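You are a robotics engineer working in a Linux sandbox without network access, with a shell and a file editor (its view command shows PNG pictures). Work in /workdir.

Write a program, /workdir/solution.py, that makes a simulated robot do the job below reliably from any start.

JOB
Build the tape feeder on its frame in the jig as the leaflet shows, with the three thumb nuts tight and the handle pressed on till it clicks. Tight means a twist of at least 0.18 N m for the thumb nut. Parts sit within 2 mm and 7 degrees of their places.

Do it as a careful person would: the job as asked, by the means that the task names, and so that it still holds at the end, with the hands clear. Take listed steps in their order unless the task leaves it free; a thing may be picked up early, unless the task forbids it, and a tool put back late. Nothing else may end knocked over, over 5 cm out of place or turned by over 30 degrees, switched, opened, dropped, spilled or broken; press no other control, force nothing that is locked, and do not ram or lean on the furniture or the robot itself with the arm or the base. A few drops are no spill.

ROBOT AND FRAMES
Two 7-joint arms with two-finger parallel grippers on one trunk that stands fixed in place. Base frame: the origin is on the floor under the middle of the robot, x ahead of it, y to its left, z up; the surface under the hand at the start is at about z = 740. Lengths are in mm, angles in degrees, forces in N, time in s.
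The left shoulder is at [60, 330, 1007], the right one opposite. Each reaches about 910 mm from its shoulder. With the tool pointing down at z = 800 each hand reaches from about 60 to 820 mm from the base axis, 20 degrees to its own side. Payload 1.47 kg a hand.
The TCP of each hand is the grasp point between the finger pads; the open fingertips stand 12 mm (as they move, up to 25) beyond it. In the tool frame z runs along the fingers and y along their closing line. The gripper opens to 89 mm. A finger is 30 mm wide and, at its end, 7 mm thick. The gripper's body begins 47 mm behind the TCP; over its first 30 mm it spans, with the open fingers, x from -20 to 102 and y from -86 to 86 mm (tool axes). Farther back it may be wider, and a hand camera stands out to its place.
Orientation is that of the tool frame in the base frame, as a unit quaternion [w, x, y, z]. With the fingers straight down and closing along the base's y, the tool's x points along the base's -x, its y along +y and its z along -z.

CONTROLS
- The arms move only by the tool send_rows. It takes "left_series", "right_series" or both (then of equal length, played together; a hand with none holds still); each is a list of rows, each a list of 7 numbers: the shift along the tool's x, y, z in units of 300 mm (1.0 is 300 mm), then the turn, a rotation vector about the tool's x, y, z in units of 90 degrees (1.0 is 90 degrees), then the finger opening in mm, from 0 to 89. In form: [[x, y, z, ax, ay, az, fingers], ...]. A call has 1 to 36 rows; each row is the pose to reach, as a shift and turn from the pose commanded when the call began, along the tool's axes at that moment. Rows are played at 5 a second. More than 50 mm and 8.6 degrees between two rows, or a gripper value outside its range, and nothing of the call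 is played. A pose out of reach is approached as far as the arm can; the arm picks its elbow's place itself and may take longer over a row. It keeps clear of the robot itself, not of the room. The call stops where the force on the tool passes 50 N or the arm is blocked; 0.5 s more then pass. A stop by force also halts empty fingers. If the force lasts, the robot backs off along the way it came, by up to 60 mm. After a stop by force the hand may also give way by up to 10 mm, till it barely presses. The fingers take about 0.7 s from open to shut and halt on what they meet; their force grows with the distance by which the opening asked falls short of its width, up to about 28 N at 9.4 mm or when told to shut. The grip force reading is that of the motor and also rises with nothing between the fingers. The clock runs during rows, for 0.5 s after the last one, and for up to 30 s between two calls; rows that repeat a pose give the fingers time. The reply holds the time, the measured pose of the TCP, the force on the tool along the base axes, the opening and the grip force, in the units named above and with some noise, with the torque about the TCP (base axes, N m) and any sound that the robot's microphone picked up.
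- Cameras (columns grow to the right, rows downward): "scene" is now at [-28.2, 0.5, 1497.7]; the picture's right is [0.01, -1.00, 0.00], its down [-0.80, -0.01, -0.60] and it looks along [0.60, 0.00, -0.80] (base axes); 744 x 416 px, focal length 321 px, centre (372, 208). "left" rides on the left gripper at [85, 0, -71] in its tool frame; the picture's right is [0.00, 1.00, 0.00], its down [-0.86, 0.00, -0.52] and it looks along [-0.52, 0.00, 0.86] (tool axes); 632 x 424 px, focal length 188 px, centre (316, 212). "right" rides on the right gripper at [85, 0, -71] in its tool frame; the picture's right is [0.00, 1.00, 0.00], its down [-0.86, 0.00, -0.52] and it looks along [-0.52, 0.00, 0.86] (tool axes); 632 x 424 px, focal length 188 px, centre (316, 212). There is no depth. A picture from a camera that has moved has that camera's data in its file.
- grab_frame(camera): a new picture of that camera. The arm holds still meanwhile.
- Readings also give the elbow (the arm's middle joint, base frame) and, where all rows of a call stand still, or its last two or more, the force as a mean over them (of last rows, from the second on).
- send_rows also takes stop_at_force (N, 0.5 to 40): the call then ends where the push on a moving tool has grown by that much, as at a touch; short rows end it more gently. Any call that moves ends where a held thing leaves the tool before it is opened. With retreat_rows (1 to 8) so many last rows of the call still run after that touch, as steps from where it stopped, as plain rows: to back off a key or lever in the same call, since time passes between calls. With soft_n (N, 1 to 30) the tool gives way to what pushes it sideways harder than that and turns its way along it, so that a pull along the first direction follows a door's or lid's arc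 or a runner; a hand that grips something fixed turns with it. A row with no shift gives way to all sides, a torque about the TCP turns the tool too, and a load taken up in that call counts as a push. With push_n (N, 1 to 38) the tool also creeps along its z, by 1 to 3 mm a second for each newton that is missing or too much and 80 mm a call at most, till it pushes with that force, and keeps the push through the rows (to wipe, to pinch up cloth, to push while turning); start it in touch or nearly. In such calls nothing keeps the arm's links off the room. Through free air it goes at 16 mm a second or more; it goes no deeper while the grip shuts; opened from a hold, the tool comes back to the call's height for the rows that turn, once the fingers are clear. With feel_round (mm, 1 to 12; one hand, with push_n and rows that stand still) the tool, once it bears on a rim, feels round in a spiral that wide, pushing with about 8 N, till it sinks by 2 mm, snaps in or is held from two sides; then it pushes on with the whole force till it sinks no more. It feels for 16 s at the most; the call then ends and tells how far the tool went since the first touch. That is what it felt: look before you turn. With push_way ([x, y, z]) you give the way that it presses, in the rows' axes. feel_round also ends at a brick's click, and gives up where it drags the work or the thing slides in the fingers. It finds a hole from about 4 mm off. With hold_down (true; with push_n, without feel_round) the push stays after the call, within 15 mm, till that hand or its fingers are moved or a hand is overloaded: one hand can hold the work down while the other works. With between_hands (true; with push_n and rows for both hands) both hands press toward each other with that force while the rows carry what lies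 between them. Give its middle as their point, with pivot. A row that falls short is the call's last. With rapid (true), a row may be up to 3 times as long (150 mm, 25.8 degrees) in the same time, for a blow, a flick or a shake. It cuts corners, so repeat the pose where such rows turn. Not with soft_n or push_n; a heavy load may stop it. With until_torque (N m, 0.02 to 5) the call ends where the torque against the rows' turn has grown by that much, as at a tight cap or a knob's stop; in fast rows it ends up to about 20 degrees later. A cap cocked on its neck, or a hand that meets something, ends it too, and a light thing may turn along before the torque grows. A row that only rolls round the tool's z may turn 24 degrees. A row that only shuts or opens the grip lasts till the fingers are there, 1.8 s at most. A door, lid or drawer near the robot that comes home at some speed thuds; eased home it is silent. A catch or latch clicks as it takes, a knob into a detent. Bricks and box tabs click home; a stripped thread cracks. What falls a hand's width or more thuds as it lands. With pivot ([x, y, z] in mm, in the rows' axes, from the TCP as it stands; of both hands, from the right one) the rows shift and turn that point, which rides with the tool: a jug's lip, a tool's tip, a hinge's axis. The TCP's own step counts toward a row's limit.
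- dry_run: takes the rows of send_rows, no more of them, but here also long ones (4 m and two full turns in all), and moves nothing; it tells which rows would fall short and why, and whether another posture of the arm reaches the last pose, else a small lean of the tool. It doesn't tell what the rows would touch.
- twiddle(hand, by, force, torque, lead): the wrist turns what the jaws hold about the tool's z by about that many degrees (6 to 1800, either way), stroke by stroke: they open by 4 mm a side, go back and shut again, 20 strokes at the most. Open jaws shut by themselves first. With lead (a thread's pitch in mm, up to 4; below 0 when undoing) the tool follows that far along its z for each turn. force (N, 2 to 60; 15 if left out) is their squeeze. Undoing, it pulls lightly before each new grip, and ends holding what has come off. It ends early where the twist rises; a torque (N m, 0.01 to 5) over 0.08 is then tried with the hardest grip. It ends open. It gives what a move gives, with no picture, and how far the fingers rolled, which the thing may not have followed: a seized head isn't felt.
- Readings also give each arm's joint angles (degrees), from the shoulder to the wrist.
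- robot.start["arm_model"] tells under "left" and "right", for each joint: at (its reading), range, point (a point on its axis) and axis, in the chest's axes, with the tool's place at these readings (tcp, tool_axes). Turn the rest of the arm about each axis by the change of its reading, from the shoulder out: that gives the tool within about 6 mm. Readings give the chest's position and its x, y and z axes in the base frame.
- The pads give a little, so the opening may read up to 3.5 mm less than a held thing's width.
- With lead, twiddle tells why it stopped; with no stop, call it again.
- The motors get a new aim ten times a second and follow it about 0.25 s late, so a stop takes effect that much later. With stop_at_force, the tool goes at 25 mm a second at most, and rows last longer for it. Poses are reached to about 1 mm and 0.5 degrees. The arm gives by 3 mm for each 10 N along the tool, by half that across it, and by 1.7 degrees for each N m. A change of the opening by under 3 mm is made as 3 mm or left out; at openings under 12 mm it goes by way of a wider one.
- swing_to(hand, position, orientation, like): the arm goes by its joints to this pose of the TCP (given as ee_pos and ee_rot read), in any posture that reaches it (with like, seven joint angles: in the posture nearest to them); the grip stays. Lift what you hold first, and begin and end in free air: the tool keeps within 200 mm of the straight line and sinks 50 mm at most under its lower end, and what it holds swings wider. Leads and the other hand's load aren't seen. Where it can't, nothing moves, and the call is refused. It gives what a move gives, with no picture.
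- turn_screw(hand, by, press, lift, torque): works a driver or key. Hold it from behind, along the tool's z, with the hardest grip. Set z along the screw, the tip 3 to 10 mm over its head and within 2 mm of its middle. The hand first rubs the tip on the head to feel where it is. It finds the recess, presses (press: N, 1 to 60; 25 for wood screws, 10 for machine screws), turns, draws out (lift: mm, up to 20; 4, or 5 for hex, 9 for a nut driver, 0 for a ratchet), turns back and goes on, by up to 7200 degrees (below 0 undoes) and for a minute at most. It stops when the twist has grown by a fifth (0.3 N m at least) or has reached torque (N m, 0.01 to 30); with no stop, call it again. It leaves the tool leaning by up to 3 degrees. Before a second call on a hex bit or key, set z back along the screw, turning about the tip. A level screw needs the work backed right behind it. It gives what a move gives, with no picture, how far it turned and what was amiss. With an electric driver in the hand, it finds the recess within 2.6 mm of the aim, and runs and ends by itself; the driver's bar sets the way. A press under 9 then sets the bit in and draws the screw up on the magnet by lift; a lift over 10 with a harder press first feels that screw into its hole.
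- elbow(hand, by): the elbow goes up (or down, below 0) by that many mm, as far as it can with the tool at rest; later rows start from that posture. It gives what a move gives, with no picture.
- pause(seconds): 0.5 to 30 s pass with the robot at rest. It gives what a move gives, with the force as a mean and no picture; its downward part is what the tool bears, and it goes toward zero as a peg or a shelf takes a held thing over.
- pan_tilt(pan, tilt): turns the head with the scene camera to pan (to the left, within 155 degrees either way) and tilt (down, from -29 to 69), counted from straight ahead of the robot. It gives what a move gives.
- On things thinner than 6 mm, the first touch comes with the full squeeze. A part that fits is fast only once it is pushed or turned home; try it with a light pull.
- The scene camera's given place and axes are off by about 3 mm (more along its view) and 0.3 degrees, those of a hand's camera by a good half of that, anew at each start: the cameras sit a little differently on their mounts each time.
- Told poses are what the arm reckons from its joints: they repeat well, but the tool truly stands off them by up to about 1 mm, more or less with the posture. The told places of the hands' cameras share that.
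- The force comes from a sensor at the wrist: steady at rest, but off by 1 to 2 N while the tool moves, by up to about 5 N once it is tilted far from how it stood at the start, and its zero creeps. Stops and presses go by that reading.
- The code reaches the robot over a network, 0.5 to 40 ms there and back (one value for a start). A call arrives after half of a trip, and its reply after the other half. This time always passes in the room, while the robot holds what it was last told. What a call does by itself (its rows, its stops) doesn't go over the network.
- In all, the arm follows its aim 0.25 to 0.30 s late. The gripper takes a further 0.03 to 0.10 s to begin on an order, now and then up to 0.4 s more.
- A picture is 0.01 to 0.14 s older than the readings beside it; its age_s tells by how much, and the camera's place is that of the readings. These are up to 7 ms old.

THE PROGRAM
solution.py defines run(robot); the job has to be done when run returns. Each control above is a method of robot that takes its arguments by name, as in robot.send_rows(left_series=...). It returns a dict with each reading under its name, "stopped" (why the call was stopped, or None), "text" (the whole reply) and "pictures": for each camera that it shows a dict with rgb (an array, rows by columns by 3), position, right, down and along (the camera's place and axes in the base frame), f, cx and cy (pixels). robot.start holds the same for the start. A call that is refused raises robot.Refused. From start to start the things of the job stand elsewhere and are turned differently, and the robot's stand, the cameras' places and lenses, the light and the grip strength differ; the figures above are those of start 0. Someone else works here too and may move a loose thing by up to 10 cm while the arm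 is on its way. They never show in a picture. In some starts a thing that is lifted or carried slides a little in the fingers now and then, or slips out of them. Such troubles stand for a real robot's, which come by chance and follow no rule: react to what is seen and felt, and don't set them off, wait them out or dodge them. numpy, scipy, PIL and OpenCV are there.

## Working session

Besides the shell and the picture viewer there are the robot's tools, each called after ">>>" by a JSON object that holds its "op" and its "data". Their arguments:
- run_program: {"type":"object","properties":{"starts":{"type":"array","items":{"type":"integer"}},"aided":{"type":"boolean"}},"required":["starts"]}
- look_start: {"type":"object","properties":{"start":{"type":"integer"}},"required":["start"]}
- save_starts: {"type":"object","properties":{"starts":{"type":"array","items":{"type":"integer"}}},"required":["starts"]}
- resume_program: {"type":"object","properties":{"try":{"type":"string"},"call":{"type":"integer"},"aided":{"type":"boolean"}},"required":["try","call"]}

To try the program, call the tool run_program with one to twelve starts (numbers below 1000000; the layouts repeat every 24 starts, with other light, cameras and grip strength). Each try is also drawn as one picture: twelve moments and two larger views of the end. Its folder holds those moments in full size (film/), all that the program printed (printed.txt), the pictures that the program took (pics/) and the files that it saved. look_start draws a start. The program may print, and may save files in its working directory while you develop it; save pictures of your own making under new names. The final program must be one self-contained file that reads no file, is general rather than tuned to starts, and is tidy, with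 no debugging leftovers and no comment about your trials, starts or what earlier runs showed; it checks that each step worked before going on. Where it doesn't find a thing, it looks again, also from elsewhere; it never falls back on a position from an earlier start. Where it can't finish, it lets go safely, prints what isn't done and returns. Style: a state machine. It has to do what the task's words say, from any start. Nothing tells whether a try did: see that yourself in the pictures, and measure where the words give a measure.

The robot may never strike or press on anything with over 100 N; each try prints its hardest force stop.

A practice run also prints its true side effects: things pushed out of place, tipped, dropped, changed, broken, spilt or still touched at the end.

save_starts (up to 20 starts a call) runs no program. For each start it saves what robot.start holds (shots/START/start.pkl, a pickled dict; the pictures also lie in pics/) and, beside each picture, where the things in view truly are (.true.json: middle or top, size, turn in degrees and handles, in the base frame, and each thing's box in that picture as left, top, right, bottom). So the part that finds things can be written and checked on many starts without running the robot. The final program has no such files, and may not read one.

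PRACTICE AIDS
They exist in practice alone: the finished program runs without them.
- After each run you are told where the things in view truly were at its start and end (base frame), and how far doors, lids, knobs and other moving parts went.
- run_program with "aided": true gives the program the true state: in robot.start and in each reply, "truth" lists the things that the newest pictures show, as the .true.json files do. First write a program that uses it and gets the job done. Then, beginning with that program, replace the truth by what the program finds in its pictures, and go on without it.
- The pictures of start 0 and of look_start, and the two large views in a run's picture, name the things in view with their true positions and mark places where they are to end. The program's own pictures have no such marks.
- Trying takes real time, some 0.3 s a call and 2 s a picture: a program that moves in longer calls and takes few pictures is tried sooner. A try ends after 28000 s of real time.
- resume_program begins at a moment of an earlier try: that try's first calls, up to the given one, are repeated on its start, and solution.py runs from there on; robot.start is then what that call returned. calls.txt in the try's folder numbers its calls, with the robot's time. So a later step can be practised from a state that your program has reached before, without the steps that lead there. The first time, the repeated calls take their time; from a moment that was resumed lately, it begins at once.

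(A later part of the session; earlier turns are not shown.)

>>> {"op": "run_program", "data": {"starts": [72,73,74,75,76,77,78,79,80,81,82,83], "aided": true}}

```text
start 72: the program ran to its end; ended at 1699 s after 912 calls; force stops 1, the hardest at 50 N; side effects: none; picture: runs/026_start72/film.png
truly, at the start (base frame, mm): white gear middle [741.0, 450.0, 751.0], turned 120.0 degrees; yellow gear middle [586.0, 223.0, 747.0], turned -114.0 degrees; sprocket wheel middle [726.0, 193.0, 745.0], turned -100.0 degrees; stepper drive middle [640.0, 503.0, 751.0], turned 125.0 degrees; feeder control card middle [345.0, 104.0, 746.0], turned -87.0 degrees; guide roller middle [654.0, 237.0, 750.0], turned 93.0 degrees; guide roller middle [511.0, 222.0, 750.0], turned -21.0 degrees; peel wheel middle [743.0, -240.0, 749.0], turned 21.0 degrees; pinch wheel middle [611.0, -372.0, 749.0], turned -141.0 degrees; latch lever middle [550.0, -467.0, 749.0], turned 146.0 degrees; feeder side cover middle [703.0, -25.0, 748.0], turned -87.0 degrees; thumb nut middle [430.0, -189.0, 747.0], turned 51.0 degrees; thumb nut middle [390.0, -50.0, 747.0], turned -39.0 degrees; thumb nut middle [573.0, -278.0, 747.0], turned -10.0 degrees; feeder handle middle [563.0, -230.0, 753.0], turned -4.0 degrees; feeder frame middle [576.0, -2.0, 766.0], turned -90.0 degrees
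truly, at the end (base frame, mm): white gear middle [561.0, 91.0, 762.0], turned 117.0 degrees; yellow gear middle [566.0, 121.0, 764.0], turned -138.0 degrees; sprocket wheel middle [591.0, 142.0, 768.0], turned -100.0 degrees; stepper drive middle [561.0, 64.0, 763.0], turned -90.0 degrees; feeder control card middle [559.0, -8.0, 763.0], turned -90.0 degrees; peel wheel middle [601.0, -68.0, 761.0], turned 42.0 degrees; pinch wheel middle [601.0, -98.0, 761.0], turned -138.0 degrees; latch lever middle [551.0, -115.0, 761.0], turned -90.0 degrees; feeder side cover middle [576.0, 18.0, 782.0], turned -90.0 degrees; thumb nut middle [608.0, -20.0, 784.0], turned -139.0 degrees; thumb nut middle [544.0, 160.0, 784.0], turned -57.0 degrees; thumb nut middle [577.0, -124.0, 784.0], turned 70.0 degrees; feeder handle middle [602.0, -157.0, 765.0], turned -90.0 degrees
white gear fitted
yellow gear fitted
sprocket wheel fitted
stepper drive fitted
CARRY: TEST DROP
control card fitted
CARRY: TEST DROP
guide roller fitted
CARRY: TEST DROP
CARRY: the guide roller has slipped out
guide roller fitted
latch lever fitted
pinch wheel fitted
peel wheel fitted
side cover fitted
CARRY: TEST DROP
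thumb nut fitted
CARRY: TEST DROP
thumb nut fitted
CARRY: TEST DROP
thumb nut fitted
CARRY: TEST DROP
handle fitted
done

start 73: the program ran to its end; ended at 1614 s after 856 calls; force stops 0; side effects: none; picture: runs/026_start73/film.png
truly, at the start (base frame, mm): white gear middle [480.0, 196.0, 751.0], turned -111.0 degrees; yellow gear middle [751.0, 309.0, 747.0], turned -25.0 degrees; sprocket wheel middle [777.0, 184.0, 745.0], turned -163.0 degrees; stepper drive middle [645.0, 233.0, 751.0], turned -84.0 degrees; feeder control card middle [646.0, 313.0, 746.0], turned -174.0 degrees; guide roller middle [807.0, 339.0, 750.0], turned -27.0 degrees; guide roller middle [584.0, 170.0, 750.0], turned -8.0 degrees; peel wheel middle [783.0, -394.0, 749.0], turned -95.0 degrees; pinch wheel middle [660.0, -366.0, 749.0], turned 46.0 degrees; latch lever middle [687.0, -519.0, 749.0], turned -143.0 degrees; feeder side cover middle [813.0, -39.0, 748.0], turned 92.0 degrees; thumb nut middle [707.0, 11.0, 747.0], turned -163.0 degrees; thumb nut middle [507.0, -166.0, 747.0], turned -25.0 degrees; thumb nut middle [395.0, -331.0, 747.0], turned 57.0 degrees; feeder handle middle [713.0, -68.0, 753.0], turned 66.0 degrees; feeder frame middle [626.0, -52.0, 766.0], turned -90.0 degrees
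truly, at the end (base frame, mm): white gear middle [611.0, 41.0, 762.0], turned -106.0 degrees; yellow gear middle [616.0, 71.0, 764.0], turned -64.0 degrees; sprocket wheel middle [641.0, 92.0, 768.0], turned -134.0 degrees; stepper drive middle [611.0, 14.0, 763.0], turned -90.0 degrees; feeder control card middle [609.0, -58.0, 763.0], turned -90.0 degrees; guide roller middle [653.0, 30.0, 762.0], turned -10.0 degrees; peel wheel middle [651.0, -118.0, 761.0], turned -66.0 degrees; latch lever middle [601.0, -165.0, 761.0], turned -90.0 degrees; feeder side cover middle [627.0, -31.0, 782.0], turned -90.0 degrees; thumb nut middle [627.0, -174.0, 784.0], turned -158.0 degrees; thumb nut middle [594.0, 110.0, 784.0], turned -43.0 degrees; thumb nut middle [658.0, -70.0, 784.0], turned 39.0 degrees; feeder handle middle [652.0, -207.0, 765.0], turned 90.0 degrees
CARRY: TEST DROP
white gear fitted
GRASP: the yellow gear is not between the fingers
CARRY: TEST DROP
yellow gear fitted
CARRY: TEST DROP
sprocket wheel fitted
CARRY: TEST DROP
stepper drive fitted
CARRY: TEST DROP
control card fitted
guide roller fitted
guide roller fitted
latch lever fitted
CARRY: TEST DROP
pinch wheel fitted
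peel wheel fitted
CARRY: TEST DROP
side cover fitted
thumb nut fitted
thumb nut fitted
thumb nut fitted
handle fitted
done

start 74: the program did not end by itself; ended at 391 s after 210 calls; force stops 0; side effects: none; picture: runs/026_start74/film.png
truly, at the start (base frame, mm): white gear middle [713.0, 261.0, 751.0], turned -75.0 degrees; yellow gear middle [443.0, 154.0, 747.0], turned 123.0 degrees; sprocket wheel middle [650.0, 374.0, 745.0], turned -163.0 degrees; stepper drive middle [460.0, 7.0, 751.0], turned -145.0 degrees; feeder control card middle [609.0, 142.0, 746.0], turned 33.0 degrees; guide roller middle [445.0, 240.0, 750.0], turned 86.0 degrees; guide roller middle [750.0, 174.0, 750.0], turned 165.0 degrees; peel wheel middle [883.0, -391.0, 749.0], turned 19.0 degrees; pinch wheel middle [374.0, -387.0, 749.0], turned 69.0 degrees; latch lever middle [562.0, -391.0, 749.0], turned 72.0 degrees; feeder side cover middle [739.0, -82.0, 748.0], turned -85.0 degrees; thumb nut middle [792.0, -372.0, 747.0], turned 176.0 degrees; thumb nut middle [369.0, -453.0, 747.0], turned 49.0 degrees; thumb nut middle [697.0, -379.0, 747.0], turned -132.0 degrees; feeder handle middle [723.0, -281.0, 753.0], turned 127.0 degrees; feeder frame middle [576.0, -102.0, 766.0], turned -90.0 degrees
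truly, at the end (base frame, mm): white gear middle [562.0, -9.0, 762.0], turned -130.0 degrees; yellow gear middle [566.0, 21.0, 764.0], turned 106.0 degrees; sprocket wheel middle [591.0, 41.0, 768.0], turned -143.0 degrees; stepper drive middle [427.0, -8.0, 751.0], turned 132.0 degrees; feeder control card middle [642.0, 159.0, 746.0], turned 25.0 degrees; guide roller middle [445.0, 240.0, 750.0], turned 86.0 degrees; guide roller middle [750.0, 174.0, 750.0], turned 165.0 degrees; pinch wheel middle [374.0, -387.0, 749.0], turned 69.0 degrees; latch lever middle [562.0, -391.0, 749.0], turned 72.0 degrees; feeder side cover middle [739.0, -82.0, 748.0], turned -85.0 degrees; thumb nut middle [369.0, -453.0, 747.0], turned 49.0 degrees; feeder frame middle [576.0, -102.0, 766.0], turned -90.0 degrees
CARRY: TEST DROP
white gear fitted
yellow gear fitted
CARRY: TEST DROP
sprocket wheel fitted
CARRY: TEST DROP

start 75: the program ran to its end; ended at 1593 s after 877 calls; force stops 0; side effects: none; picture: runs/026_start75/film.png
truly, at the start (base frame, mm): white gear middle [672.0, 128.0, 751.0], turned -36.0 degrees; yellow gear middle [755.0, 186.0, 747.0], turned -43.0 degrees; sprocket wheel middle [381.0, 221.0, 745.0], turned 22.0 degrees; stepper drive middle [723.0, 385.0, 751.0], turned 45.0 degrees; feeder control card middle [582.0, 241.0, 746.0], turned -179.0 degrees; guide roller middle [437.0, 90.0, 750.0], turned 82.0 degrees; guide roller middle [522.0, 149.0, 750.0], turned 33.0 degrees; peel wheel middle [383.0, -233.0, 749.0], turned 34.0 degrees; pinch wheel middle [491.0, -96.0, 749.0], turned 24.0 degrees; latch lever middle [623.0, -511.0, 749.0], turned 74.0 degrees; feeder side cover middle [734.0, -88.0, 748.0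], turned -92.0 degrees; thumb nut middle [775.0, -347.0, 747.0], turned -75.0 degrees; thumb nut middle [599.0, -370.0, 747.0], turned 82.0 degrees; thumb nut middle [353.0, -368.0, 747.0], turned 172.0 degrees; feeder handle middle [425.0, -474.0, 753.0], turned 21.0 degrees; feeder frame middle [576.0, -102.0, 766.0], turned -90.0 degrees
truly, at the end (base frame, mm): white gear middle [561.0, -9.0, 762.0], turned -34.0 degrees; yellow gear middle [566.0, 21.0, 764.0], turned -57.0 degrees; sprocket wheel middle [590.0, 42.0, 768.0], turned 21.0 degrees; stepper drive middle [561.0, -36.0, 763.0], turned -90.0 degrees; feeder control card middle [559.0, -108.0, 763.0], turned -90.0 degrees; peel wheel middle [601.0, -168.0, 761.0], turned 52.0 degrees; pinch wheel middle [601.0, -198.0, 761.0], turned 51.0 degrees; latch lever middle [551.0, -215.0, 761.0], turned -90.0 degrees; feeder side cover middle [576.0, -81.0, 782.0], turned -90.0 degrees; thumb nut middle [577.0, -224.0, 784.0], turned -22.0 degrees; thumb nut middle [544.0, 60.0, 784.0], turned 65.0 degrees; thumb nut middle [608.0, -120.0, 784.0], turned 159.0 degrees; feeder handle middle [602.0, -257.0, 765.0], turned 90.0 degrees
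white gear fitted
CARRY: TEST DROP
yellow gear fitted
sprocket wheel fitted
stepper drive fitted
CARRY: TEST DROP
control card fitted
CARRY: TEST DROP
guide roller fitted
CARRY: TEST DROP
GRASP: the guide roller is not between the fingers
guide roller fitted
CARRY: TEST DROP
latch lever fitted
CARRY: TEST DROP
pinch wheel fitted
peel wheel fitted
side cover fitted
thumb nut fitted
thumb nut fitted
CARRY: TEST DROP
thumb nut fitted
handle fitted
done

start 76: the program ran to its end; ended at 1529 s after 830 calls; force stops 0; side effects: none; picture: runs/026_start76/film.png
truly, at the start (base frame, mm): white gear middle [625.0, 248.0, 751.0], turned -149.0 degrees; yellow gear middle [397.0, 415.0, 747.0], turned 165.0 degrees; sprocket wheel middle [535.0, 219.0, 745.0], turned -177.0 degrees; stepper drive middle [743.0, 162.0, 751.0], turned -49.0 degrees; feeder control card middle [398.0, 279.0, 746.0], turned -5.0 degrees; guide roller middle [593.0, 404.0, 750.0], turned 13.0 degrees; peel wheel middle [635.0, -321.0, 749.0], turned 128.0 degrees; pinch wheel middle [756.0, -315.0, 749.0], turned -99.0 degrees; latch lever middle [709.0, -487.0, 749.0], turned 52.0 degrees; feeder side cover middle [761.0, -70.0, 748.0], turned -83.0 degrees; thumb nut middle [414.0, -12.0, 747.0], turned 159.0 degrees; thumb nut middle [415.0, -247.0, 747.0], turned -163.0 degrees; thumb nut middle [547.0, -306.0, 747.0], turned -159.0 degrees; feeder handle middle [631.0, -397.0, 753.0], turned -177.0 degrees; feeder frame middle [576.0, -2.0, 766.0], turned -90.0 degrees
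truly, at the end (base frame, mm): white gear middle [561.0, 91.0, 762.0], turned -149.0 degrees; yellow gear middle [566.0, 121.0, 764.0], turned 103.0 degrees; sprocket wheel middle [591.0, 142.0, 768.0], turned -102.0 degrees; stepper drive middle [561.0, 64.0, 763.0], turned -90.0 degrees; feeder control card middle [559.0, -9.0, 763.0], turned -90.0 degrees; guide roller middle [603.0, 79.0, 762.0], turned 158.0 degrees; peel wheel middle [601.0, -68.0, 761.0], turned 163.0 degrees; pinch wheel middle [602.0, -98.0, 761.0], turned -91.0 degrees; latch lever middle [551.0, -116.0, 761.0], turned -90.0 degrees; feeder side cover middle [576.0, 19.0, 782.0], turned -90.0 degrees; thumb nut middle [544.0, 159.0, 784.0], turned 154.0 degrees; thumb nut middle [577.0, -124.0, 784.0], turned 177.0 degrees; thumb nut middle [608.0, -20.0, 784.0], turned -171.0 degrees; feeder handle middle [602.0, -157.0, 765.0], turned -90.0 degrees
white gear fitted
CARRY: the left arm did not get through: stopped in row 16 (left hand): the held thing left the tool; the commanded pose is now the measured one
yellow gear fitted
sprocket wheel fitted
CARRY: TEST DROP
stepper drive fitted
CARRY: TEST DROP
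control card fitted
CARRY: TEST DROP
guide roller fitted
CARRY: TEST DROP
guide roller fitted
latch lever fitted
CARRY: TEST DROP
pinch wheel fitted
peel wheel fitted
side cover fitted
thumb nut fitted
CARRY: TEST DROP
thumb nut fitted
thumb nut fitted
CARRY: TEST DROP
handle fitted
done

start 77: the simulator could not run this start; take another

start 78: the program ran to its end; ended at 1609 s after 871 calls; force stops 0; side effects: none; picture: runs/026_start78/film.png
truly, at the start (base frame, mm): white gear middle [543.0, 432.0, 751.0], turned 179.0 degrees; yellow gear middle [600.0, 260.0, 747.0], turned 96.0 degrees; sprocket wheel middle [553.0, 161.0, 745.0], turned -17.0 degrees; stepper drive middle [682.0, 88.0, 751.0], turned -170.0 degrees; feeder control card middle [781.0, 141.0, 746.0], turned -135.0 degrees; guide roller middle [353.0, 21.0, 750.0], turned -139.0 degrees; guide roller middle [761.0, 223.0, 750.0], turned -68.0 degrees; peel wheel middle [816.0, -331.0, 749.0], turned -102.0 degrees; pinch wheel middle [428.0, -432.0, 749.0], turned 63.0 degrees; latch lever middle [407.0, -108.0, 749.0], turned -21.0 degrees; feeder side cover middle [753.0, -117.0, 748.0], turned -94.0 degrees; thumb nut middle [537.0, -468.0, 747.0], turned -100.0 degrees; thumb nut middle [625.0, -337.0, 747.0], turned 135.0 degrees; thumb nut middle [297.0, -345.0, 747.0], turned 84.0 degrees; feeder handle middle [642.0, -467.0, 753.0], turned 72.0 degrees; feeder frame middle [576.0, -102.0, 766.0], turned -90.0 degrees
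truly, at the end (base frame, mm): white gear middle [561.0, -8.0, 762.0], turned 171.0 degrees; yellow gear middle [566.0, 21.0, 764.0], turned 63.0 degrees; sprocket wheel middle [591.0, 42.0, 768.0], turned -18.0 degrees; stepper drive middle [561.0, -36.0, 763.0], turned -90.0 degrees; feeder control card middle [559.0, -108.0, 763.0], turned -90.0 degrees; peel wheel middle [601.0, -168.0, 761.0], turned 13.0 degrees; pinch wheel middle [601.0, -198.0, 760.0], turned 96.0 degrees; latch lever middle [551.0, -215.0, 761.0], turned -90.0 degrees; feeder side cover middle [576.0, -82.0, 782.0], turned -90.0 degrees; thumb nut middle [544.0, 59.0, 784.0], turned -115.0 degrees; thumb nut middle [608.0, -120.0, 784.0], turned 129.0 degrees; thumb nut middle [577.0, -224.0, 784.0], turned 67.0 degrees; feeder handle middle [602.0, -257.0, 765.0], turned 90.0 degrees
CARRY: TEST DROP
white gear fitted
CARRY: TEST DROP
yellow gear fitted
sprocket wheel fitted
INSERT: the stepper drive does not go down on its seat
stepper drive fitted
CARRY: TEST DROP
control card fitted
guide roller fitted
the guide roller has been moved
guide roller fitted
latch lever fitted
CARRY: TEST DROP
pinch wheel fitted
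CARRY: TEST DROP
peel wheel fitted
side cover fitted
thumb nut fitted
thumb nut fitted
CARRY: TEST DROP
thumb nut fitted
CARRY: TEST DROP
handle fitted
done

start 79: the program ran to its end; ended at 1644 s after 857 calls; force stops 0; side effects: none; picture: runs/026_start79/film.png
truly, at the start (base frame, mm): white gear middle [446.0, 313.0, 751.0], turned 126.0 degrees; yellow gear middle [371.0, 47.0, 747.0], turned -24.0 degrees; sprocket wheel middle [580.0, 280.0, 745.0], turned -78.0 degrees; stepper drive middle [684.0, 337.0, 751.0], turned 27.0 degrees; feeder control card middle [800.0, 374.0, 746.0], turned -60.0 degrees; guide roller middle [414.0, 400.0, 750.0], turned -19.0 degrees; guide roller middle [498.0, 427.0, 750.0], turned 96.0 degrees; peel wheel middle [766.0, -337.0, 749.0], turned -31.0 degrees; pinch wheel middle [447.0, -58.0, 749.0], turned -106.0 degrees; latch lever middle [497.0, -401.0, 749.0], turned -25.0 degrees; feeder side cover middle [722.0, 16.0, 748.0], turned 95.0 degrees; thumb nut middle [858.0, -233.0, 747.0], turned 84.0 degrees; thumb nut middle [646.0, -239.0, 747.0], turned 161.0 degrees; thumb nut middle [868.0, -341.0, 747.0], turned 134.0 degrees; feeder handle middle [606.0, -369.0, 753.0], turned 4.0 degrees; feeder frame middle [576.0, -2.0, 766.0], turned -90.0 degrees
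truly, at the end (base frame, mm): white gear middle [561.0, 92.0, 762.0], turned 120.0 degrees; yellow gear middle [566.0, 121.0, 764.0], turned -24.0 degrees; sprocket wheel middle [590.0, 142.0, 768.0], turned -78.0 degrees; stepper drive middle [561.0, 64.0, 763.0], turned -90.0 degrees; feeder control card middle [559.0, -8.0, 763.0], turned -90.0 degrees; guide roller middle [602.0, 80.0, 762.0], turned -24.0 degrees; peel wheel middle [601.0, -68.0, 761.0], turned 53.0 degrees; pinch wheel middle [601.0, -97.0, 761.0], turned -95.0 degrees; latch lever middle [551.0, -115.0, 761.0], turned -90.0 degrees; feeder side cover middle [575.0, 18.0, 782.0], turned -90.0 degrees; thumb nut middle [608.0, -20.0, 784.0], turned 67.0 degrees; thumb nut middle [544.0, 160.0, 784.0], turned 113.0 degrees; thumb nut middle [577.0, -124.0, 784.0], turned -17.0 degrees; feeder handle middle [602.0, -157.0, 765.0], turned 90.0 degrees
white gear fitted
yellow gear fitted
sprocket wheel fitted
stepper drive fitted
CARRY: TEST DROP
ALIGN: the right arm did not get through: stopped in row 4 (right hand): the held thing left the tool; the commanded pose is now the measured one
control card fitted
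guide roller fitted
guide roller fitted
CARRY: TEST DROP
latch lever fitted
pinch wheel fitted
CARRY: TEST DROP
peel wheel fitted
CARRY: TEST DROP
side cover fitted
CARRY: TEST DROP
CARRY: the right arm did not get through: stopped in row 9 (right hand): the held thing left the tool; the commanded pose is now the measured one
thumb nut fitted
thumb nut fitted
CARRY: TEST DROP
thumb nut fitted
CARRY: TEST DROP
handle fitted
done

start 80: the program did not end by itself; ended at 550 s after 367 calls; force stops 0; side effects: none; picture: runs/026_start80/film.png
truly, at the start (base frame, mm): white gear middle [408.0, 72.0, 751.0], turned 9.0 degrees; yellow gear middle [831.0, 232.0, 747.0], turned -105.0 degrees; sprocket wheel middle [908.0, 218.0, 745.0], turned 179.0 degrees; stepper drive middle [318.0, 198.0, 751.0], turned -179.0 degrees; feeder control card middle [670.0, 258.0, 746.0], turned -3.0 degrees; guide roller middle [740.0, 314.0, 750.0], turned -4.0 degrees; guide roller middle [442.0, 241.0, 750.0], turned 21.0 degrees; peel wheel middle [423.0, -29.0, 749.0], turned -113.0 degrees; pinch wheel middle [730.0, -237.0, 749.0], turned 147.0 degrees; latch lever middle [556.0, -244.0, 749.0], turned -116.0 degrees; feeder side cover middle [710.0, 45.0, 748.0], turned -83.0 degrees; thumb nut middle [493.0, -316.0, 747.0], turned -65.0 degrees; thumb nut middle [707.0, -379.0, 747.0], turned 43.0 degrees; thumb nut middle [648.0, -377.0, 747.0], turned 102.0 degrees; feeder handle middle [660.0, -243.0, 753.0], turned 11.0 degrees; feeder frame middle [576.0, -2.0, 766.0], turned -90.0 degrees
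truly, at the end (base frame, mm): feeder control card middle [559.0, -8.0, 763.0], turned -90.0 degrees; peel wheel middle [423.0, -29.0, 749.0], turned -113.0 degrees; pinch wheel middle [513.0, -311.0, 751.0], turned 12.0 degrees; latch lever middle [551.0, -115.0, 761.0], turned -90.0 degrees; feeder side cover middle [710.0, 45.0, 748.0], turned -83.0 degrees; thumb nut middle [490.0, -316.0, 747.0], turned -62.0 degrees; thumb nut middle [707.0, -379.0, 747.0], turned 43.0 degrees; thumb nut middle [648.0, -377.0, 747.0], turned 102.0 degrees; feeder handle middle [660.0, -243.0, 753.0], turned 11.0 degrees; feeder frame middle [576.0, -3.0, 766.0], turned -90.0 degrees
white gear fitted
yellow gear fitted
sprocket wheel fitted
CARRY: TEST DROP
stepper drive fitted
control card fitted
CARRY: TEST DROP
guide roller fitted
guide roller fitted
latch lever fitted
CARRY: TEST DROP

start 81: the program did not end by itself; ended at 116 s after 72 calls; force stops 0; side effects: none; picture: runs/026_start81/film.png
truly, at the start (base frame, mm): white gear middle [694.0, 265.0, 751.0], turned -16.0 degrees; yellow gear middle [438.0, 130.0, 747.0], turned -151.0 degrees; sprocket wheel middle [604.0, 306.0, 745.0], turned 12.0 degrees; stepper drive middle [445.0, 265.0, 751.0], turned 171.0 degrees; feeder control card middle [753.0, 380.0, 746.0], turned -19.0 degrees; guide roller middle [890.0, 414.0, 750.0], turned -174.0 degrees; guide roller middle [445.0, 458.0, 750.0], turned 49.0 degrees; peel wheel middle [560.0, -180.0, 749.0], turned 105.0 degrees; pinch wheel middle [623.0, -170.0, 749.0], turned -121.0 degrees; latch lever middle [439.0, -312.0, 749.0], turned -178.0 degrees; feeder side cover middle [722.0, 26.0, 748.0], turned 85.0 degrees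; thumb nut middle [462.0, -199.0, 747.0], turned 26.0 degrees; thumb nut middle [599.0, -310.0, 747.0], turned -141.0 degrees; thumb nut middle [680.0, -177.0, 747.0], turned 52.0 degrees; feeder handle middle [673.0, -271.0, 753.0], turned 88.0 degrees; feeder frame middle [576.0, 48.0, 766.0], turned -90.0 degrees
truly, at the end (base frame, mm): white gear middle [668.0, 189.0, 752.0], turned 112.0 degrees; yellow gear middle [438.0, 130.0, 747.0], turned -151.0 degrees; sprocket wheel middle [604.0, 306.0, 745.0], turned 12.0 degrees; stepper drive middle [445.0, 265.0, 751.0], turned 171.0 degrees; feeder control card middle [753.0, 380.0, 746.0], turned -19.0 degrees; guide roller middle [445.0, 458.0, 750.0], turned 49.0 degrees; peel wheel middle [560.0, -180.0, 749.0], turned 105.0 degrees; pinch wheel middle [623.0, -170.0, 749.0], turned -121.0 degrees; latch lever middle [439.0, -312.0, 749.0], turned -178.0 degrees; feeder side cover middle [722.0, 26.0, 748.0], turned 85.0 degrees; thumb nut middle [462.0, -199.0, 747.0], turned 26.0 degrees; thumb nut middle [599.0, -310.0, 747.0], turned -141.0 degrees; thumb nut middle [680.0, -177.0, 747.0], turned 52.0 degrees; feeder handle middle [673.0, -271.0, 753.0], turned 88.0 degrees; feeder frame middle [576.0, 48.0, 766.0], turned -90.0 degrees; tape feeder leaflet middle [952.0, 76.0, 873.0], turned -89.0 degrees
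CARRY: TEST DROP

start 82: the program ran to its end; ended at 1921 s after 995 calls; force stops 0; side effects: none; picture: runs/026_start82/film.png
truly, at the start (base frame, mm): white gear middle [506.0, 305.0, 751.0], turned 170.0 degrees; yellow gear middle [373.0, 387.0, 747.0], turned 100.0 degrees; sprocket wheel middle [383.0, 5.0, 745.0], turned 135.0 degrees; stepper drive middle [422.0, 229.0, 751.0], turned -138.0 degrees; feeder control card middle [647.0, 374.0, 746.0], turned -12.0 degrees; guide roller middle [498.0, 129.0, 750.0], turned -167.0 degrees; guide roller middle [565.0, 280.0, 750.0], turned -91.0 degrees; peel wheel middle [438.0, -93.0, 749.0], turned -167.0 degrees; pinch wheel middle [796.0, -181.0, 749.0], turned -24.0 degrees; latch lever middle [645.0, -376.0, 749.0], turned -14.0 degrees; feeder side cover middle [746.0, 26.0, 748.0], turned -81.0 degrees; thumb nut middle [376.0, -188.0, 747.0], turned -165.0 degrees; thumb nut middle [682.0, -486.0, 747.0], turned 164.0 degrees; thumb nut middle [662.0, -234.0, 747.0], turned -80.0 degrees; feeder handle middle [729.0, -285.0, 753.0], turned -110.0 degrees; feeder frame middle [576.0, -2.0, 766.0], turned -90.0 degrees
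truly, at the end (base frame, mm): white gear middle [561.0, 92.0, 762.0], turned 168.0 degrees; yellow gear middle [566.0, 122.0, 764.0], turned 57.0 degrees; sprocket wheel middle [591.0, 142.0, 768.0], turned 150.0 degrees; stepper drive middle [561.0, 65.0, 763.0], turned -90.0 degrees; feeder control card middle [559.0, -8.0, 763.0], turned -90.0 degrees; peel wheel middle [601.0, -68.0, 761.0], turned -81.0 degrees; pinch wheel middle [601.0, -97.0, 761.0], turned 3.0 degrees; latch lever middle [551.0, -115.0, 761.0], turned -90.0 degrees; feeder side cover middle [576.0, 20.0, 782.0], turned -90.0 degrees; thumb nut middle [544.0, 160.0, 784.0], turned -137.0 degrees; thumb nut middle [577.0, -124.0, 784.0], turned 157.0 degrees; thumb nut middle [608.0, -20.0, 784.0], turned 140.0 degrees; feeder handle middle [602.0, -157.0, 765.0], turned -90.0 degrees
white gear fitted
CARRY: TEST DROP
yellow gear fitted
sprocket wheel fitted
CARRY: TEST DROP
GRASP: the stepper drive is not between the fingers
stepper drive fitted
control card fitted
guide roller fitted
guide roller fitted
latch lever fitted
pinch wheel fitted
CARRY: TEST DROP
peel wheel fitted
CARRY: TEST DROP
side cover fitted
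CARRY: TEST DROP
thumb nut fitted
CARRY: TEST DROP
SEEK: there is no way to take the thumb nut
SEEK: there is no way to take the thumb nut
thumb nut fitted
thumb nut fitted
CARRY: TEST DROP
handle fitted
done

start 83: the program ran to its end; ended at 2136 s after 1086 calls; force stops 0; side effects: none; picture: runs/026_start83/film.png
truly, at the start (base frame, mm): white gear middle [460.0, 100.0, 751.0], turned -93.0 degrees; yellow gear middle [816.0, 451.0, 747.0], turned -144.0 degrees; sprocket wheel middle [633.0, 347.0, 745.0], turned 169.0 degrees; stepper drive middle [776.0, 348.0, 751.0], turned 167.0 degrees; feeder control card middle [431.0, 359.0, 746.0], turned 0.0 degrees; guide roller middle [832.0, 224.0, 750.0], turned -162.0 degrees; guide roller middle [671.0, 278.0, 750.0], turned -80.0 degrees; peel wheel middle [520.0, -15.0, 749.0], turned 87.0 degrees; pinch wheel middle [695.0, -324.0, 749.0], turned -47.0 degrees; latch lever middle [731.0, -216.0, 749.0], turned 150.0 degrees; feeder side cover middle [781.0, 13.0, 748.0], turned -96.0 degrees; thumb nut middle [825.0, -197.0, 747.0], turned 106.0 degrees; thumb nut middle [563.0, -216.0, 747.0], turned 28.0 degrees; thumb nut middle [607.0, -270.0, 747.0], turned -176.0 degrees; feeder handle middle [753.0, -389.0, 753.0], turned -149.0 degrees; feeder frame middle [626.0, 48.0, 766.0], turned -90.0 degrees
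truly, at the end (base frame, mm): white gear middle [611.0, 142.0, 762.0], turned -107.0 degrees; yellow gear middle [616.0, 172.0, 764.0], turned -161.0 degrees; sprocket wheel middle [641.0, 192.0, 768.0], turned 169.0 degrees; stepper drive middle [611.0, 115.0, 763.0], turned -90.0 degrees; feeder control card middle [609.0, 42.0, 763.0], turned -90.0 degrees; guide roller middle [655.0, 78.0, 762.0], turned -162.0 degrees; guide roller middle [653.0, 130.0, 762.0], turned 82.0 degrees; peel wheel middle [652.0, -18.0, 761.0], turned 91.0 degrees; pinch wheel middle [652.0, -48.0, 761.0], turned -39.0 degrees; latch lever middle [602.0, -65.0, 761.0], turned -90.0 degrees; feeder side cover middle [626.0, 70.0, 782.0], turned -90.0 degrees; thumb nut middle [627.0, -74.0, 784.0], turned 95.0 degrees; thumb nut middle [594.0, 210.0, 784.0], turned 27.0 degrees; thumb nut middle [658.0, 30.0, 784.0], turned -151.0 degrees; feeder handle middle [651.0, -107.0, 765.0], turned -90.0 degrees
CARRY: TEST DROP
white gear fitted
yellow gear fitted
sprocket wheel fitted
stepper drive fitted
CARRY: TEST DROP
control card fitted
CARRY: TEST DROP
guide roller fitted
guide roller fitted
CARRY: TEST DROP
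latch lever fitted
pinch wheel fitted
peel wheel fitted
CARRY: TEST DROP
side cover fitted
CARRY: TEST DROP
thumb nut fitted
CARRY: TEST DROP
thumb nut fitted
thumb nut fitted
handle fitted
done
```

```bash
cd /workdir; python dev/sm.py 026 | cut -c1-900; for s in 74 80 81; do tail -3 runs/026_start$s/printed.txt | cut -c1-200; tail -4 runs/026_start$s/trace.txt | cut -c1-200; done
```

```text
026_start72 t1699 done 
  control card: #148 CARRY! TEST DROP [472 -5 747] lean1 s1.85 T0 w14.0 0>0
  guide roller: #186 CARRY! TEST DROP [611 85 762] lean2 s1.48 T0 w14 0,1>0 [459 92 750] lean1 s1.88 T0 w14.1 0>0 #253 CARRY! TEST DROP [492 158 747] lean91 s2.01 T90 w14 -8,-11>55 #270 CARRY! guide roller has slipped out  [603 28 763] lean6 s-0.21 T0@[603, 80, 762] SURVEY [475 165 746] lean90 s1.73 T90 [475 166 747] lean89 s1.80 T90 w14 1,7>75 [456 192 750] lean0 s2.03 T0 w14.1 0>0
  thumb nut: #460 CARRY! TEST DROP [497 165 746] lean179 s1.72 T180 w25 -1>70 [448 192 753] lean90 s1.66 T90 w25 -19>70 [458 167 747] lean0 s1.74 T0 w25.6 0>0 #582 CARRY! TEST DROP [480 -40 746] lean179 s1.77 w25 -4>75 [417 -33 747] lean0 s1.74 T0 w25.6 0>0 #716 CARRY! TEST DROP [522 -93 754] lean74 s0.35 T0@[608, -20, 784] SURVEY [833 -188 746] lean4 s1.24 T0 w25.6 20>20 [690 -150 747] lean2 s1.56 T0 w25.6 0>0
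  handle: #860 CARRY! TEST DROP [543 -242 751] lean90 s1.64 T90 w38 -1,1>70 [568 -256 753] lean1 s1.67 T0 w22.1 0>0
026_start73 t1614 done 
  white gear: #69 CARRY! TEST DROP [524 44 750] lean1 s2.07 T0 w14.7 0>0
  yellow gear: #102 GRASP! yellow gear is not between fingers (last fit 0.15 z740.0) [753 253 745] lean1 s2.01 T0 w14.7 0>0 #121 CARRY! TEST DROP [618 162 745] lean1 s1.90 T0 w14.7 0>0
  sprocket wheel: #159 CARRY! TEST DROP [712 147 744] lean1 s2.01 T0 w46.7 0>0
  stepper drive: #200 CARRY! TEST DROP [493 -83 750] lean2 s1.54 T0 w27.5 0>0
  control card: #241 CARRY! TEST DROP [527 -34 745] lean0 s2.11 T0 w14.0 0>0
  pinch wheel: #341 CARRY! TEST DROP [684 -203 756] lean1 s1.69 T180 w22 -5>-5 [659 -300 748] lean1 s1.92 w22.1 0>0
  side cover: #416 CARRY! TEST DROP [663 -21 787] lean6 s0.79 T8 SURVEY [664 -23 789] lean9 s1.28 T8 w60 0,3>5 [462 60 748] lean0 s0.98 T0 w14.1 0>0
  thumb nut: [750 -150 747] lean1 s1.72 T0 w25.6 0>0 [750 -150 747] lean1 s1.72 T0 w25.6 20>20 [750 -150 747] lean1 s1.71 T0 w25.6 0>0
  handle: [750 -179 753] lean1 s1.85 T0 w22.1 0>0
026_start74 t391 CARRY: TEST DROP 
  white gear: #64 CARRY! TEST DROP [562 107 749] lean0 s1.75 T0 w14.7 0>0
  sprocket wheel: #124 CARRY! TEST DROP [529 103 752] lean165 s1.61 T163 w46 -21,-2>75 [538 211 745] lean1 s2.10 T0 w46.7 0>0
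  stepper drive: #184 CARRY! TEST DROP [442 24 753] lean91 s1.71 T90 w28 0,1>75
026_start75 t1593 done 
  yellow gear: SURVEY #129 CARRY! TEST DROP [572 79 759] lean3 s1.64 T3 w15 -1,-2>0 [450 0 745] lean1 s1.91 T0 w14.7 0>0
  control card: #235 CARRY! TEST DROP [502 93 751] lean15 s2.13 T15 w14 0,14>0 [451 -4 745] lean0 s2.29 T0 w14.0 0>0
  guide roller: #298 CARRY! TEST DROP [589 85 755] lean88 s1.57 T90 w14 -8,25>70 [596 135 750] lean1 s1.93 T180 w14.1 0>0 #357 CARRY! TEST DROP [463 -25 750] lean1 s2.00 T180 w14.1 0>0 #369 GRASP! guide roller is not between fingers (last fit 0.25 z740.0) [463 44 749] lean1 s1.83 T180 w14.1 0>0
  latch lever: #408 CARRY! TEST DROP [584 -474 749] lean0 s1.88 T0 w12.0 0>0
  pinch wheel: #446 CARRY! TEST DROP [542 -198 774] lean6 s1.54 T6 w22 -4>-10 [453 -210 748] lean1 s2.00 T0 w22.1 0>0
  thumb nut: #707 CARRY! TEST DROP [577 -275 756] lean43 s0.39 T0@[608, -120, 784] SURVEY [685 -148 746] lean179 s1.87 T180 w25 -1>70 [629 -343 752] lean91 s1.50 T90 w25 -1,-4>70 [601 -348 746] lean1 s1.80 T0 w25.6 0>0
026_start76 t1529 done 
  yellow gear: #89 CARRY! left arm 16  [571 163 758] lean2 s1.54 T2 w15 9,-1>10 [447 146 746] lean1 s1.82 T0 w14.7 0>0
  stepper drive: #173 CARRY! TEST DROP [661 45 750] lean176 s1.40 T180 w10 -1,3>70,-40 [419 133 753] lean94 s1.29 T90 w28 -1,1>75 [424 86 750] lean3 s1.60 T0 w27.5 0>0
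  control card: #255 CARRY! TEST DROP [395 97 745] lean0 s1.96 T0 w14.0 0>0
  guide roller: #296 CARRY! TEST DROP [651 62 747] lean96 s1.62 T90 w14 9>75 [458 52 749] lean1 s2.02 T180 w14.1 0>0 #363 CARRY! TEST DROP [723 95 747] lean86 s1.48 T90 w14 0,-9>70 [661 272 747] lean95 s1.74 T90 w14 0,6>70 [629 260 750] lean1 s1.92 T0 w14.1 0>0
  pinch wheel: #465 CARRY! TEST DROP [681 -79 748] lean0 s1.94 T0 w22.1 0>0
  thumb nut: #618 CARRY! TEST DROP [690 -101 746] lean0 s1.73 T0 w25.6 0>0
  handle: #798 CARRY! TEST DROP [615 -365 752] lean1 s1.75 T0 w22.1 0>0
026_start77 t1169 thumb nut fitted 
  white gear: #73 CARRY! TEST DROP [543 36 753] lean13 s1.68 T12 w15 -6,1>-20 [481 32 750] lean1 s2.08 T0 w14.7 0>0
  yellow gear: #133 CARRY! TEST DROP [608 287 745] lean0 s2.10 T0 w14.7 0>0
  sprocket wheel: #170 CARRY! TEST DROP [640 183 744] lean1 s2.07 T0 w46.7 0>0
  stepper drive: #209 CARRY! TEST DROP [525 94 749] lean3 s1.74 T0 w27.5 0>0
  thumb nut: #456 CARRY! TEST DROP [654 -99 775] lean14 s0.52 T0@[656, -105, 784] SURVEY [643 60 769] lean102 s0.42 T0@[594, 110, 784] SURVEY [670 -38 784] lean98 s0.50 T0@[658, -70, 784] SURVEY
026_start78 t1609 done 
  white gear: #66 CARRY! TEST DROP [470 -9 750] lean1 s2.00 T0 w14.7 0>0
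  yellow gear: #105 CARRY! TEST DROP [580 191 752] lean16 s1.85 T16 w15 1,9>15 [660 179 746] lean1 s2.07 T0 w14.7 0>0
  stepper drive: #200 INSERT! stepper drive does not go down on its seat  [558 -43 762] lean1 s1.57 T0 w28 0>0 [443 -32 750] lean4 s1.89 T0 w27.5 0>0
  control card: #264 CARRY! TEST DROP [680 -107 746] lean1 s2.00 T0 w14.0 0>0
  pinch wheel: #370 CARRY! TEST DROP [558 -155 768] lean84 s0.32 T90@[653, -415, 751] SURVEY [653 -415 751] lean86 s1.61 T90 [653 -416 751] lean89 s1.88 T90 w22 2,-1>70 [481 -350 748] lean2 s1.98 T180 w22.1 0>0
  peel wheel: #481 CARRY! TEST DROP [808 -395 748] lean179 s1.44 T180 w36 54,1>-30 [724 -341 757] lean90 s1.80 T90 w36 4,1>70 [482 -350 748] lean1 s2.31 T0 w36.0 0>0
  thumb nut: #737 CARRY! TEST DROP [295 -347 747] lean0 s1.71 T0 w25.6 0>0
  handle: #820 CARRY! TEST DROP [581 -338 750] lean90 s1.93 T90 w38 -4>70 [601 -349 752] lean0 s1.81 T0 w22.1 0>0
026_start79 t1644 done 
  control card: #146 CARRY! TEST DROP [653 -5 752] lean9 s1.97 T8 w26 -3>5 [446 28 745] lean0 s2.25 T0 w14.0 0>0 #186 ALIGN! right arm 4  [558 -8 763] lean1 s2.21 T0
  latch lever: #246 CARRY! TEST DROP [462 -94 749] lean3 s1.75 T0 w12.0 0>0 [450 -150 749] lean0 s1.87 T0 w12.0 0>0
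  peel wheel: #332 CARRY! TEST DROP [658 -89 748] lean179 s1.63 T180 w36 0>75 [429 -105 757] lean91 s1.73 T90 w36 -3>70 [431 -80 748] lean0 s2.33 T0 w36.0 0>0
  side cover: #414 CARRY! TEST DROP [717 -95 754] lean2 s1.29 T2 w14 2>5 [420 35 748] lean0 s0.96 T0 w14.1 0>0
  thumb nut: #479 CARRY! TEST DROP [600 -213 745] lean178 s1.49 T180 w25 -1>70 #495 CARRY! right arm 9  [602 -196 751] lean90 s1.26 T90 w25 10,-4>70 [455 3 746] lean1 s1.60 T0 w25.6 0>0 [720 -120 746] lean1 s1.71 T0 w25.6 0>0 #721 CARRY! TEST DROP [768 -160 752] lean90 s1.22 T90 w25 14>-25 [688 -182 746] lean1 s1.69 T0 w25.6 0>0
  handle: #824 CARRY! TEST DROP [608 -226 753] lean0 s1.94 T0 w22.1 0>0
026_start80 t550 CARRY: TEST DROP 
  stepper drive: #133 CARRY! TEST DROP [360 176 751] lean3 s1.85 T0 w27.5 0>0
  guide roller: #203 CARRY! TEST DROP [707 154 750] lean90 s1.68 T90 w14 0,10>65 [660 261 750] lean0 s2.03 T0 w14.1 0>0
  pinch wheel: #313 CARRY! TEST DROP [522 -306 760] lean57 s0.51 T90@[513, -311, 751] SURVEY
026_start81 t116 CARRY: TEST DROP 
  white gear: #65 CARRY! TEST DROP
026_start82 t1921 done 
  yellow gear: #84 CARRY! TEST DROP [504 133 763] lean16 s1.38 T14 w44 8>5 [453 59 746] lean1 s2.11 T0 w14.7 0>0
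  stepper drive: #160 CARRY! TEST DROP [473 111 750] lean178 s1.56 T180 w28 -14,1>75 #172 GRASP! stepper drive is not between fingers (last fit 0.25 z760.9) [405 113 750] lean178 s1.57 T180 w28 -25,-1>75,10 [454 73 750] lean177 s1.70 T180 w28 -15,-2>75,20 [455 26 750] lean178 s1.75 T180 w28 -23,-1>75,10 [450 69 750] lean173 s1.52 T180 w28 -27,-6>70,10 [460 43 750] lean179 s1.87 T180 w28 6>75 [426 55 753] lean88 s1.38 T90 w28 -5>75 [427 69 750] lean3 s1.54 T0 w27.5 0>0
  peel wheel: #426 CARRY! TEST DROP [491 -88 748] lean1 s2.24 T0 w36.0 0>0
  side cover: #469 CARRY! TEST DROP [742 25 748] lean0 s1.46 T0 w14.1 20>20
  thumb nut: #513 CARRY! TEST DROP [483 -8 746] lean179 s1.56 w25 4,-1>75,-10 [430 81 753] lean90 s1.44 T90 w25 -10,-7>45 [449 123 746] lean1 s1.59 T0 w25.6 0>0 #642 CARRY! TEST DROP [586 -151 763] lean66 s0.79 T90@[831, -13, 753] SURVEY [636 -3 775] lean100 s0.90 T0@[544, 159, 784] [605 106 782] lean85 s0.30 T0@[544, 159, 784] SURVEY [824 -12 751] lean79 s0.64 T90@[831, -13, 753] [830 -13 752] lean91 s1.17 T90 #733 SEEK! there is no way to take thumb nut  [831 -13 752] lean94 s0.94 T90 #740 SEEK! there is no way to take thumb nut  [830 -13 752] lean91 s1.21 T90 w10 47,1>0,-50 [659 -282 746] lean1 s1.75 T0 w25.6 0>0
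  handle: #942 CARRY! TEST DROP [737 -317 751] lean91 s1.82 T90 w38 0>75 [659 -262 752] lean1 s1.78 T0 w22.1 0>0
026_start83 t2136 done 
  white gear: #63 CARRY! TEST DROP [504 135 752] lean128 s1.59 T128 w42 3,3>65 [476 125 750] lean0 s2.02 T0 w14.7 0>0
  stepper drive: [750 240 750] lean3 s1.77 T0 w27.5 0>0
  control card: #205 CARRY! TEST DROP [539 85 746] lean0 s1.99 T0 w14.0 0>0
  guide roller: #247 CARRY! TEST DROP [666 290 746] lean89 s1.86 T90 w20 -2>0,-60 [664 388 746] lean89 s1.90 T90 w14 1>75 [658 285 749] lean1 s1.96 T180 w14.1 0>0
  latch lever: #344 CARRY! TEST DROP [576 -145 753] lean90 s1.56 T91 w14 -2>-15,50 [431 -146 748] lean92 s1.87 T90 w14 -10,-2>10,50 [432 -147 749] lean93 s1.86 T90 w14 -1,-3>-25,50 [441 -180 748] lean89 s1.84 T90 w14 6,1>-10,50 [435 -148 748] lean90 s1.84 T90 w14 0>-20,50 [434 -180 750] lean95 s1.86 T90 w14 -1,-4>-25,50 [439 -172 750] lean95 s1.84 T90 w14 -2,-4>25,50 [426 -136 748] lean93 s1.89 T90 w14 0,-3>45,40 [425 -105 749] lean1 s1.88 T0 w12.0 0>0
  side cover: #623 CARRY! TEST DROP [780 11 748] lean0 s1.36 T0 w60.0 20>20
  thumb nut: #670 CARRY! TEST DROP [513 -64 748] lean0 s1.72 T0 w25.6 0>0 #763 CARRY! TEST DROP [711 -27 748] lean179 s1.57 T180 w25 4>75,10 [496 -3 754] lean90 s1.37 T90 w25 2,1>70 [486 37 747] lean1 s1.68 T0 w25.6 0>0 [751 -150 748] lean1 s1.47 T0 w25.6 20>20 [751 -150 748] lean0 s1.72 T0 w25.6 20>20 [750 -151 748] lean1 s1.75 T0 w25.6 0>0
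CARRY: TEST DROP
sprocket wheel fitted
CARRY: TEST DROP
  207 t388 12 r  p[426.8 -8.1 829.6] F[-0.2 -0.4 -0.5] T[0.06 -0.03 -0.01] w88.8/0.0 j7 -0.7  
  208 pic 63 right
  209 t391 12 r  p[427.0 -7.7 830.1] F[0.2 -0.1 -0.2] T[0.02 0.03 -0.01] w88.8/0.1 j7 -88.4  
  210 pic 64 right
guide roller fitted
latch lever fitted
CARRY: TEST DROP
  364 t547 5 l  p[330.9 279.5 900.7] F[0.5 0.2 0.0] T[-0.02 0.07 0.01] w88.8/0.0 j7 21.6  
  365 pic 108 left
  366 t550 8 l  p[330.6 30.1 899.1] F[0.6 -0.3 0.0] T[0.05 0.08 0.02] w88.8/0.1 j7 48.1  
  367 pic 109 left
CARRY: TEST DROP
  69 t112 12 l  p[587.5 155.8 830.0] F[-0.2 0.1 0.2] T[-0.02 -0.03 0.00] w88.9/0.1 j7 0.8  
  70 pic 23 left
  71 t116 12 l  p[587.4 156.3 830.4] F[-0.1 0.0 0.1] T[0.00 -0.01 -0.01] w88.9/0.1 j7 -83.1  
  72 pic 24 left
```

```bash
cd /workdir && grep -B12 -A6 "50 N\|force on" runs/026_start72/trace.txt | cut -c1-210 | head -40; python dev/tr.py 026_start78 stepper control | cut -c1-1500
```

```text
  259 pic 77 left
  260 t444 12 l  p[506.0 222.4 830.7] F[-0.1 0.2 -0.1] T[-0.03 -0.01 0.00] w88.9/0.0 j7 -81.5  
  261 t446 elbow l {'hand': 'left', 'by': 300} p[506.0 222.4 830.8] F[-0.3 0.3 0.0] T[-0.04 -0.04 0.00] w88.9/0.1 j7 -81.5  
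  262 pic 78 left
  located [492 158 747] lean91 s2.01 ; [492 158 747] lean89 s2.01 [0.49 1.03 -0.37 0.97]
  TRUE [492 157 747] 90
  plan right cost 13.2 w14 [493.4 146.6 770.7 253.8 -8.5 -11.1] [450.0 30.0 767.7 132.7 55.0 0.0] part [488.9 147.9] 73.5 score 2.01
GRASP guide roller
  263 t454 14 l  p[339.7 560.4 950.6] F[-0.2 -0.1 0.3] T[0.02 -0.03 0.00] w88.9/0.0 j7 -45.4  
  264 t459 22 r  p[498.3 145.4 797.8] F[0.5 0.0 0.6] T[0.00 0.03 0.00] w23.8/0.2 j7 -25.7  
  265 t462 9 r {'stop_at_force': 6} p[494.8 146.2 774.7] F[0.1 -0.4 1.1] T[0.02 0.01 -0.01] w23.8/0.0 j7 -25.5 TOUCH 
  266 pic 79 right
  267 t463 1 r  p[496.0 146.9 779.8] F[2.1 -0.1 5.8] T[0.09 -0.01 -0.02] w11.9/0.0 j7 -25.3 stopped in row 1 (right hand): the force on the tool passed its limit at 50 N (the readings are from after the stop); 
  268 pic 80 right
  held [-3.96 -0.69 -33.56 -110.37 -10.64 130.93] score 0.29 moved [0.00 -0.00 0.19 0.08 0.00 -0.00]
CARRY guide roller
  269 t465 3 r {'stop_at_force': 12} p[494.2 146.3 787.9] F[0.4 -0.1 0.3] T[0.02 0.04 -0.01] w0.0/21.9 j7 -25.5  {'stops so far': '1, the hardest at 50 N'}
  270 t469 19 r  p[449.3 29.9 838.4] F[0.6 -0.1 0.3] T[-0.01 0.07 0.01] w0.0/22.2 j7 73.1  {'stops so far': '1, the hardest at 50 N'}
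  !! SETBACK the guide roller has slipped out (last fit 0.29 z746.8)
RECOVER guide roller
  271 t471 3 r  p[449.3 29.8 838.0] F[0.3 0.0 0.4] T[-0.01 0.04 0.02] w6.1/0.1 j7 73.1  {'stops so far': '1, the hardest at 50 N'}
SEEK guide roller
  272 t472 4 r  p[449.3 30.0 830.0] F[0.4 0.1 0.2] T[-0.02 0.06 0.00] w88.9/0.0 j7 88.6  {'stops so far': '1, the hardest at 50 N'}
  273 pic 81 right
  274 t476 12 r  p[449.7 30.2 830.0] F[0.4 0.0 0.2] T[-0.01 0.06 0.00] w88.9/0.0 j7 4.1  {'stops so far': '1, the hardest at 50 N'}
  275 pic 82 right
  276 t479 12 r  p[449.8 30.5 829.6] F[0.4 0.0 0.3] T[0.00 0.06 0.00] w88.9/0.1 j7 -80.5  {'stops so far': '1, the hardest at 50 N'}
  277 t480 elbow r {'hand': 'right', 'by': 300} p[449.8 30.5 829.7] F[0.5 0.0 0.2] T[-0.01 0.07 0.00] w88.9/0.0 j7 -80.5  
  278 pic 83 right
  located [603 28 763] lean6 s-0.21 ; [604 29 763] lean3 s-0.23 [-0.16 0.09 -1.90 0.20]
  TRUE [603 80 762] 0
SURVEY guide roller
  279 t490 17 r  p[330.5 -520.2 900.3] F[0.2 -0.1 0.2] T[0.00 0.03 0.01] w88.9/0.1 j7 -32.0  {'stops so far': '1, the hardest at 50 N'}
  280 pic 84 right
  281 t492 5 r  p[471.3 -519.6 899.6] F[0.3 0.1 0.3] T[-0.02 0.04 0.00] w88.9/0.0 j7 -25.0  {'stops so far': '1, the hardest at 50 N'}
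  282 pic 85 right
  283 t494 5 r  p[620.2 -500.0 889.7] F[0.3 0.1 0.2] T[-0.03 0.05 -0.01] w88.9/0.1 j7 -27.3  {'stops so far': '1, the hardest at 50 N'}
  284 pic 86 right
  285 t497 10 r  p[740.2 -279.0 899.3] F[0.4 0.1 0.0] T[-0.04 0.04 -0.01] w88.9/0.0 j7 9.1  {'stops so far': '1, the hardest at 50 N'}
  286 pic 87 right

PLAN stepper drive: left w27.5 tilt-0.>269. s0.85 grip s0.74 mv[0.33, -0.51] tr[0.0 0.1 0.2] [0.0 0.9 -0.0]s0.73 st[0.30 0.28 -0.45 0.39] tr[0.1 -0.1 -0.0] [0.0 1.0 0.0]s0.86 st[-0.02 0.28 -0.61 0.39] |#186 z803.0 F[0.0 0.5 0.5] TOUCH(goal 786.31) tr[0.1 0.0 0.2] [0.0 0.0 0.0]s0.75 |#189 z803.0 F[-0.1 0.6 0.7] TOUCH(goal 786.31) tr[0.2 -0.1 0.1] [0.0 0.7 -0.0]s0.74 |#191 z792.4 F[0.0 -1.1 1.1] stopped in row 3 (left hand): it sank and bears again, or is held from two sides; the commanded pose is now the measured one {'the left tool went since the first touch': [-4.6, -3.8, -10.7]}(goal 786.31) |#192 z792.3 F[0.0 0.0 0.8] TOUCH(goal 786.31) tr[0.4 -0.1 0.1] [0.0 -0.9 -0.0]s0.68 |#195 z792.3 F[-0.2 0.5 1.0] TOUCH(goal 786.31) tr[0.3 -0.1 0.1] [0.0 -0.8 -0.0]s0.68 |#198 z792.3 F[0.2 0.5 0.7] TOUCH(goal 786.31) tr[0.3 -0.1 0.1] [0.1 -0.7 -0.0]s0.70 !! SETBACK the stepper drive does not go down on its seat (last fit 0.46 z757.6)
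RECOVER stepper drive:
SEEK stepper drive: located [558 -43 762] lean1 s1.57 ; [558 -44 762] lean3 s1.53 [0.36 0.84 -0.88 0.83] TRUE [558 -43 763] 0 right w28 tilt0.>187. s1.57 grip s0.81 mv[0.22, 0.15]
SET_DOWN stepper drive: |#219 z780.2 F[0.3 0.1 0.6] TOUCH
SEEK stepper drive: located [443 -32 750] lean4 s1.89 ; [443 -32 750] lean3 s1.88 [0.45 0.97 -1.32 0.91] TRUE [443 -31 751] 0 left w27.5 tilt-0.>89. s0.00 left w27.5 tilt0.>89. s0.95 grip s0.71 mv[0.2, 0.06] tr[0.1 0.5 -0.5] [-0.0 0.8 -0.0]s0.78 st[-1.10 0.30 -0.36 0.30] tr[0.2 0.3 -0.2] [-0.0 0.3 -0.0]s0.77 st[-0.97 0.32 -0.40 0.29] |#246 z799.9 F[-0.1 0.4 -0.9] TOUCH(goal 786.26) tr[0.2 -0.1 -0.3] [-0.0 0.3 -0.0]s0.81 |#249 z786.5 F[0.3 0.4 0.2] (goal 786.26) st[-0.67 0.43 -0.29 0.33] checked [-0.92 0.29 -0.16 0.01 -0.49 0.27] score 0.91
```

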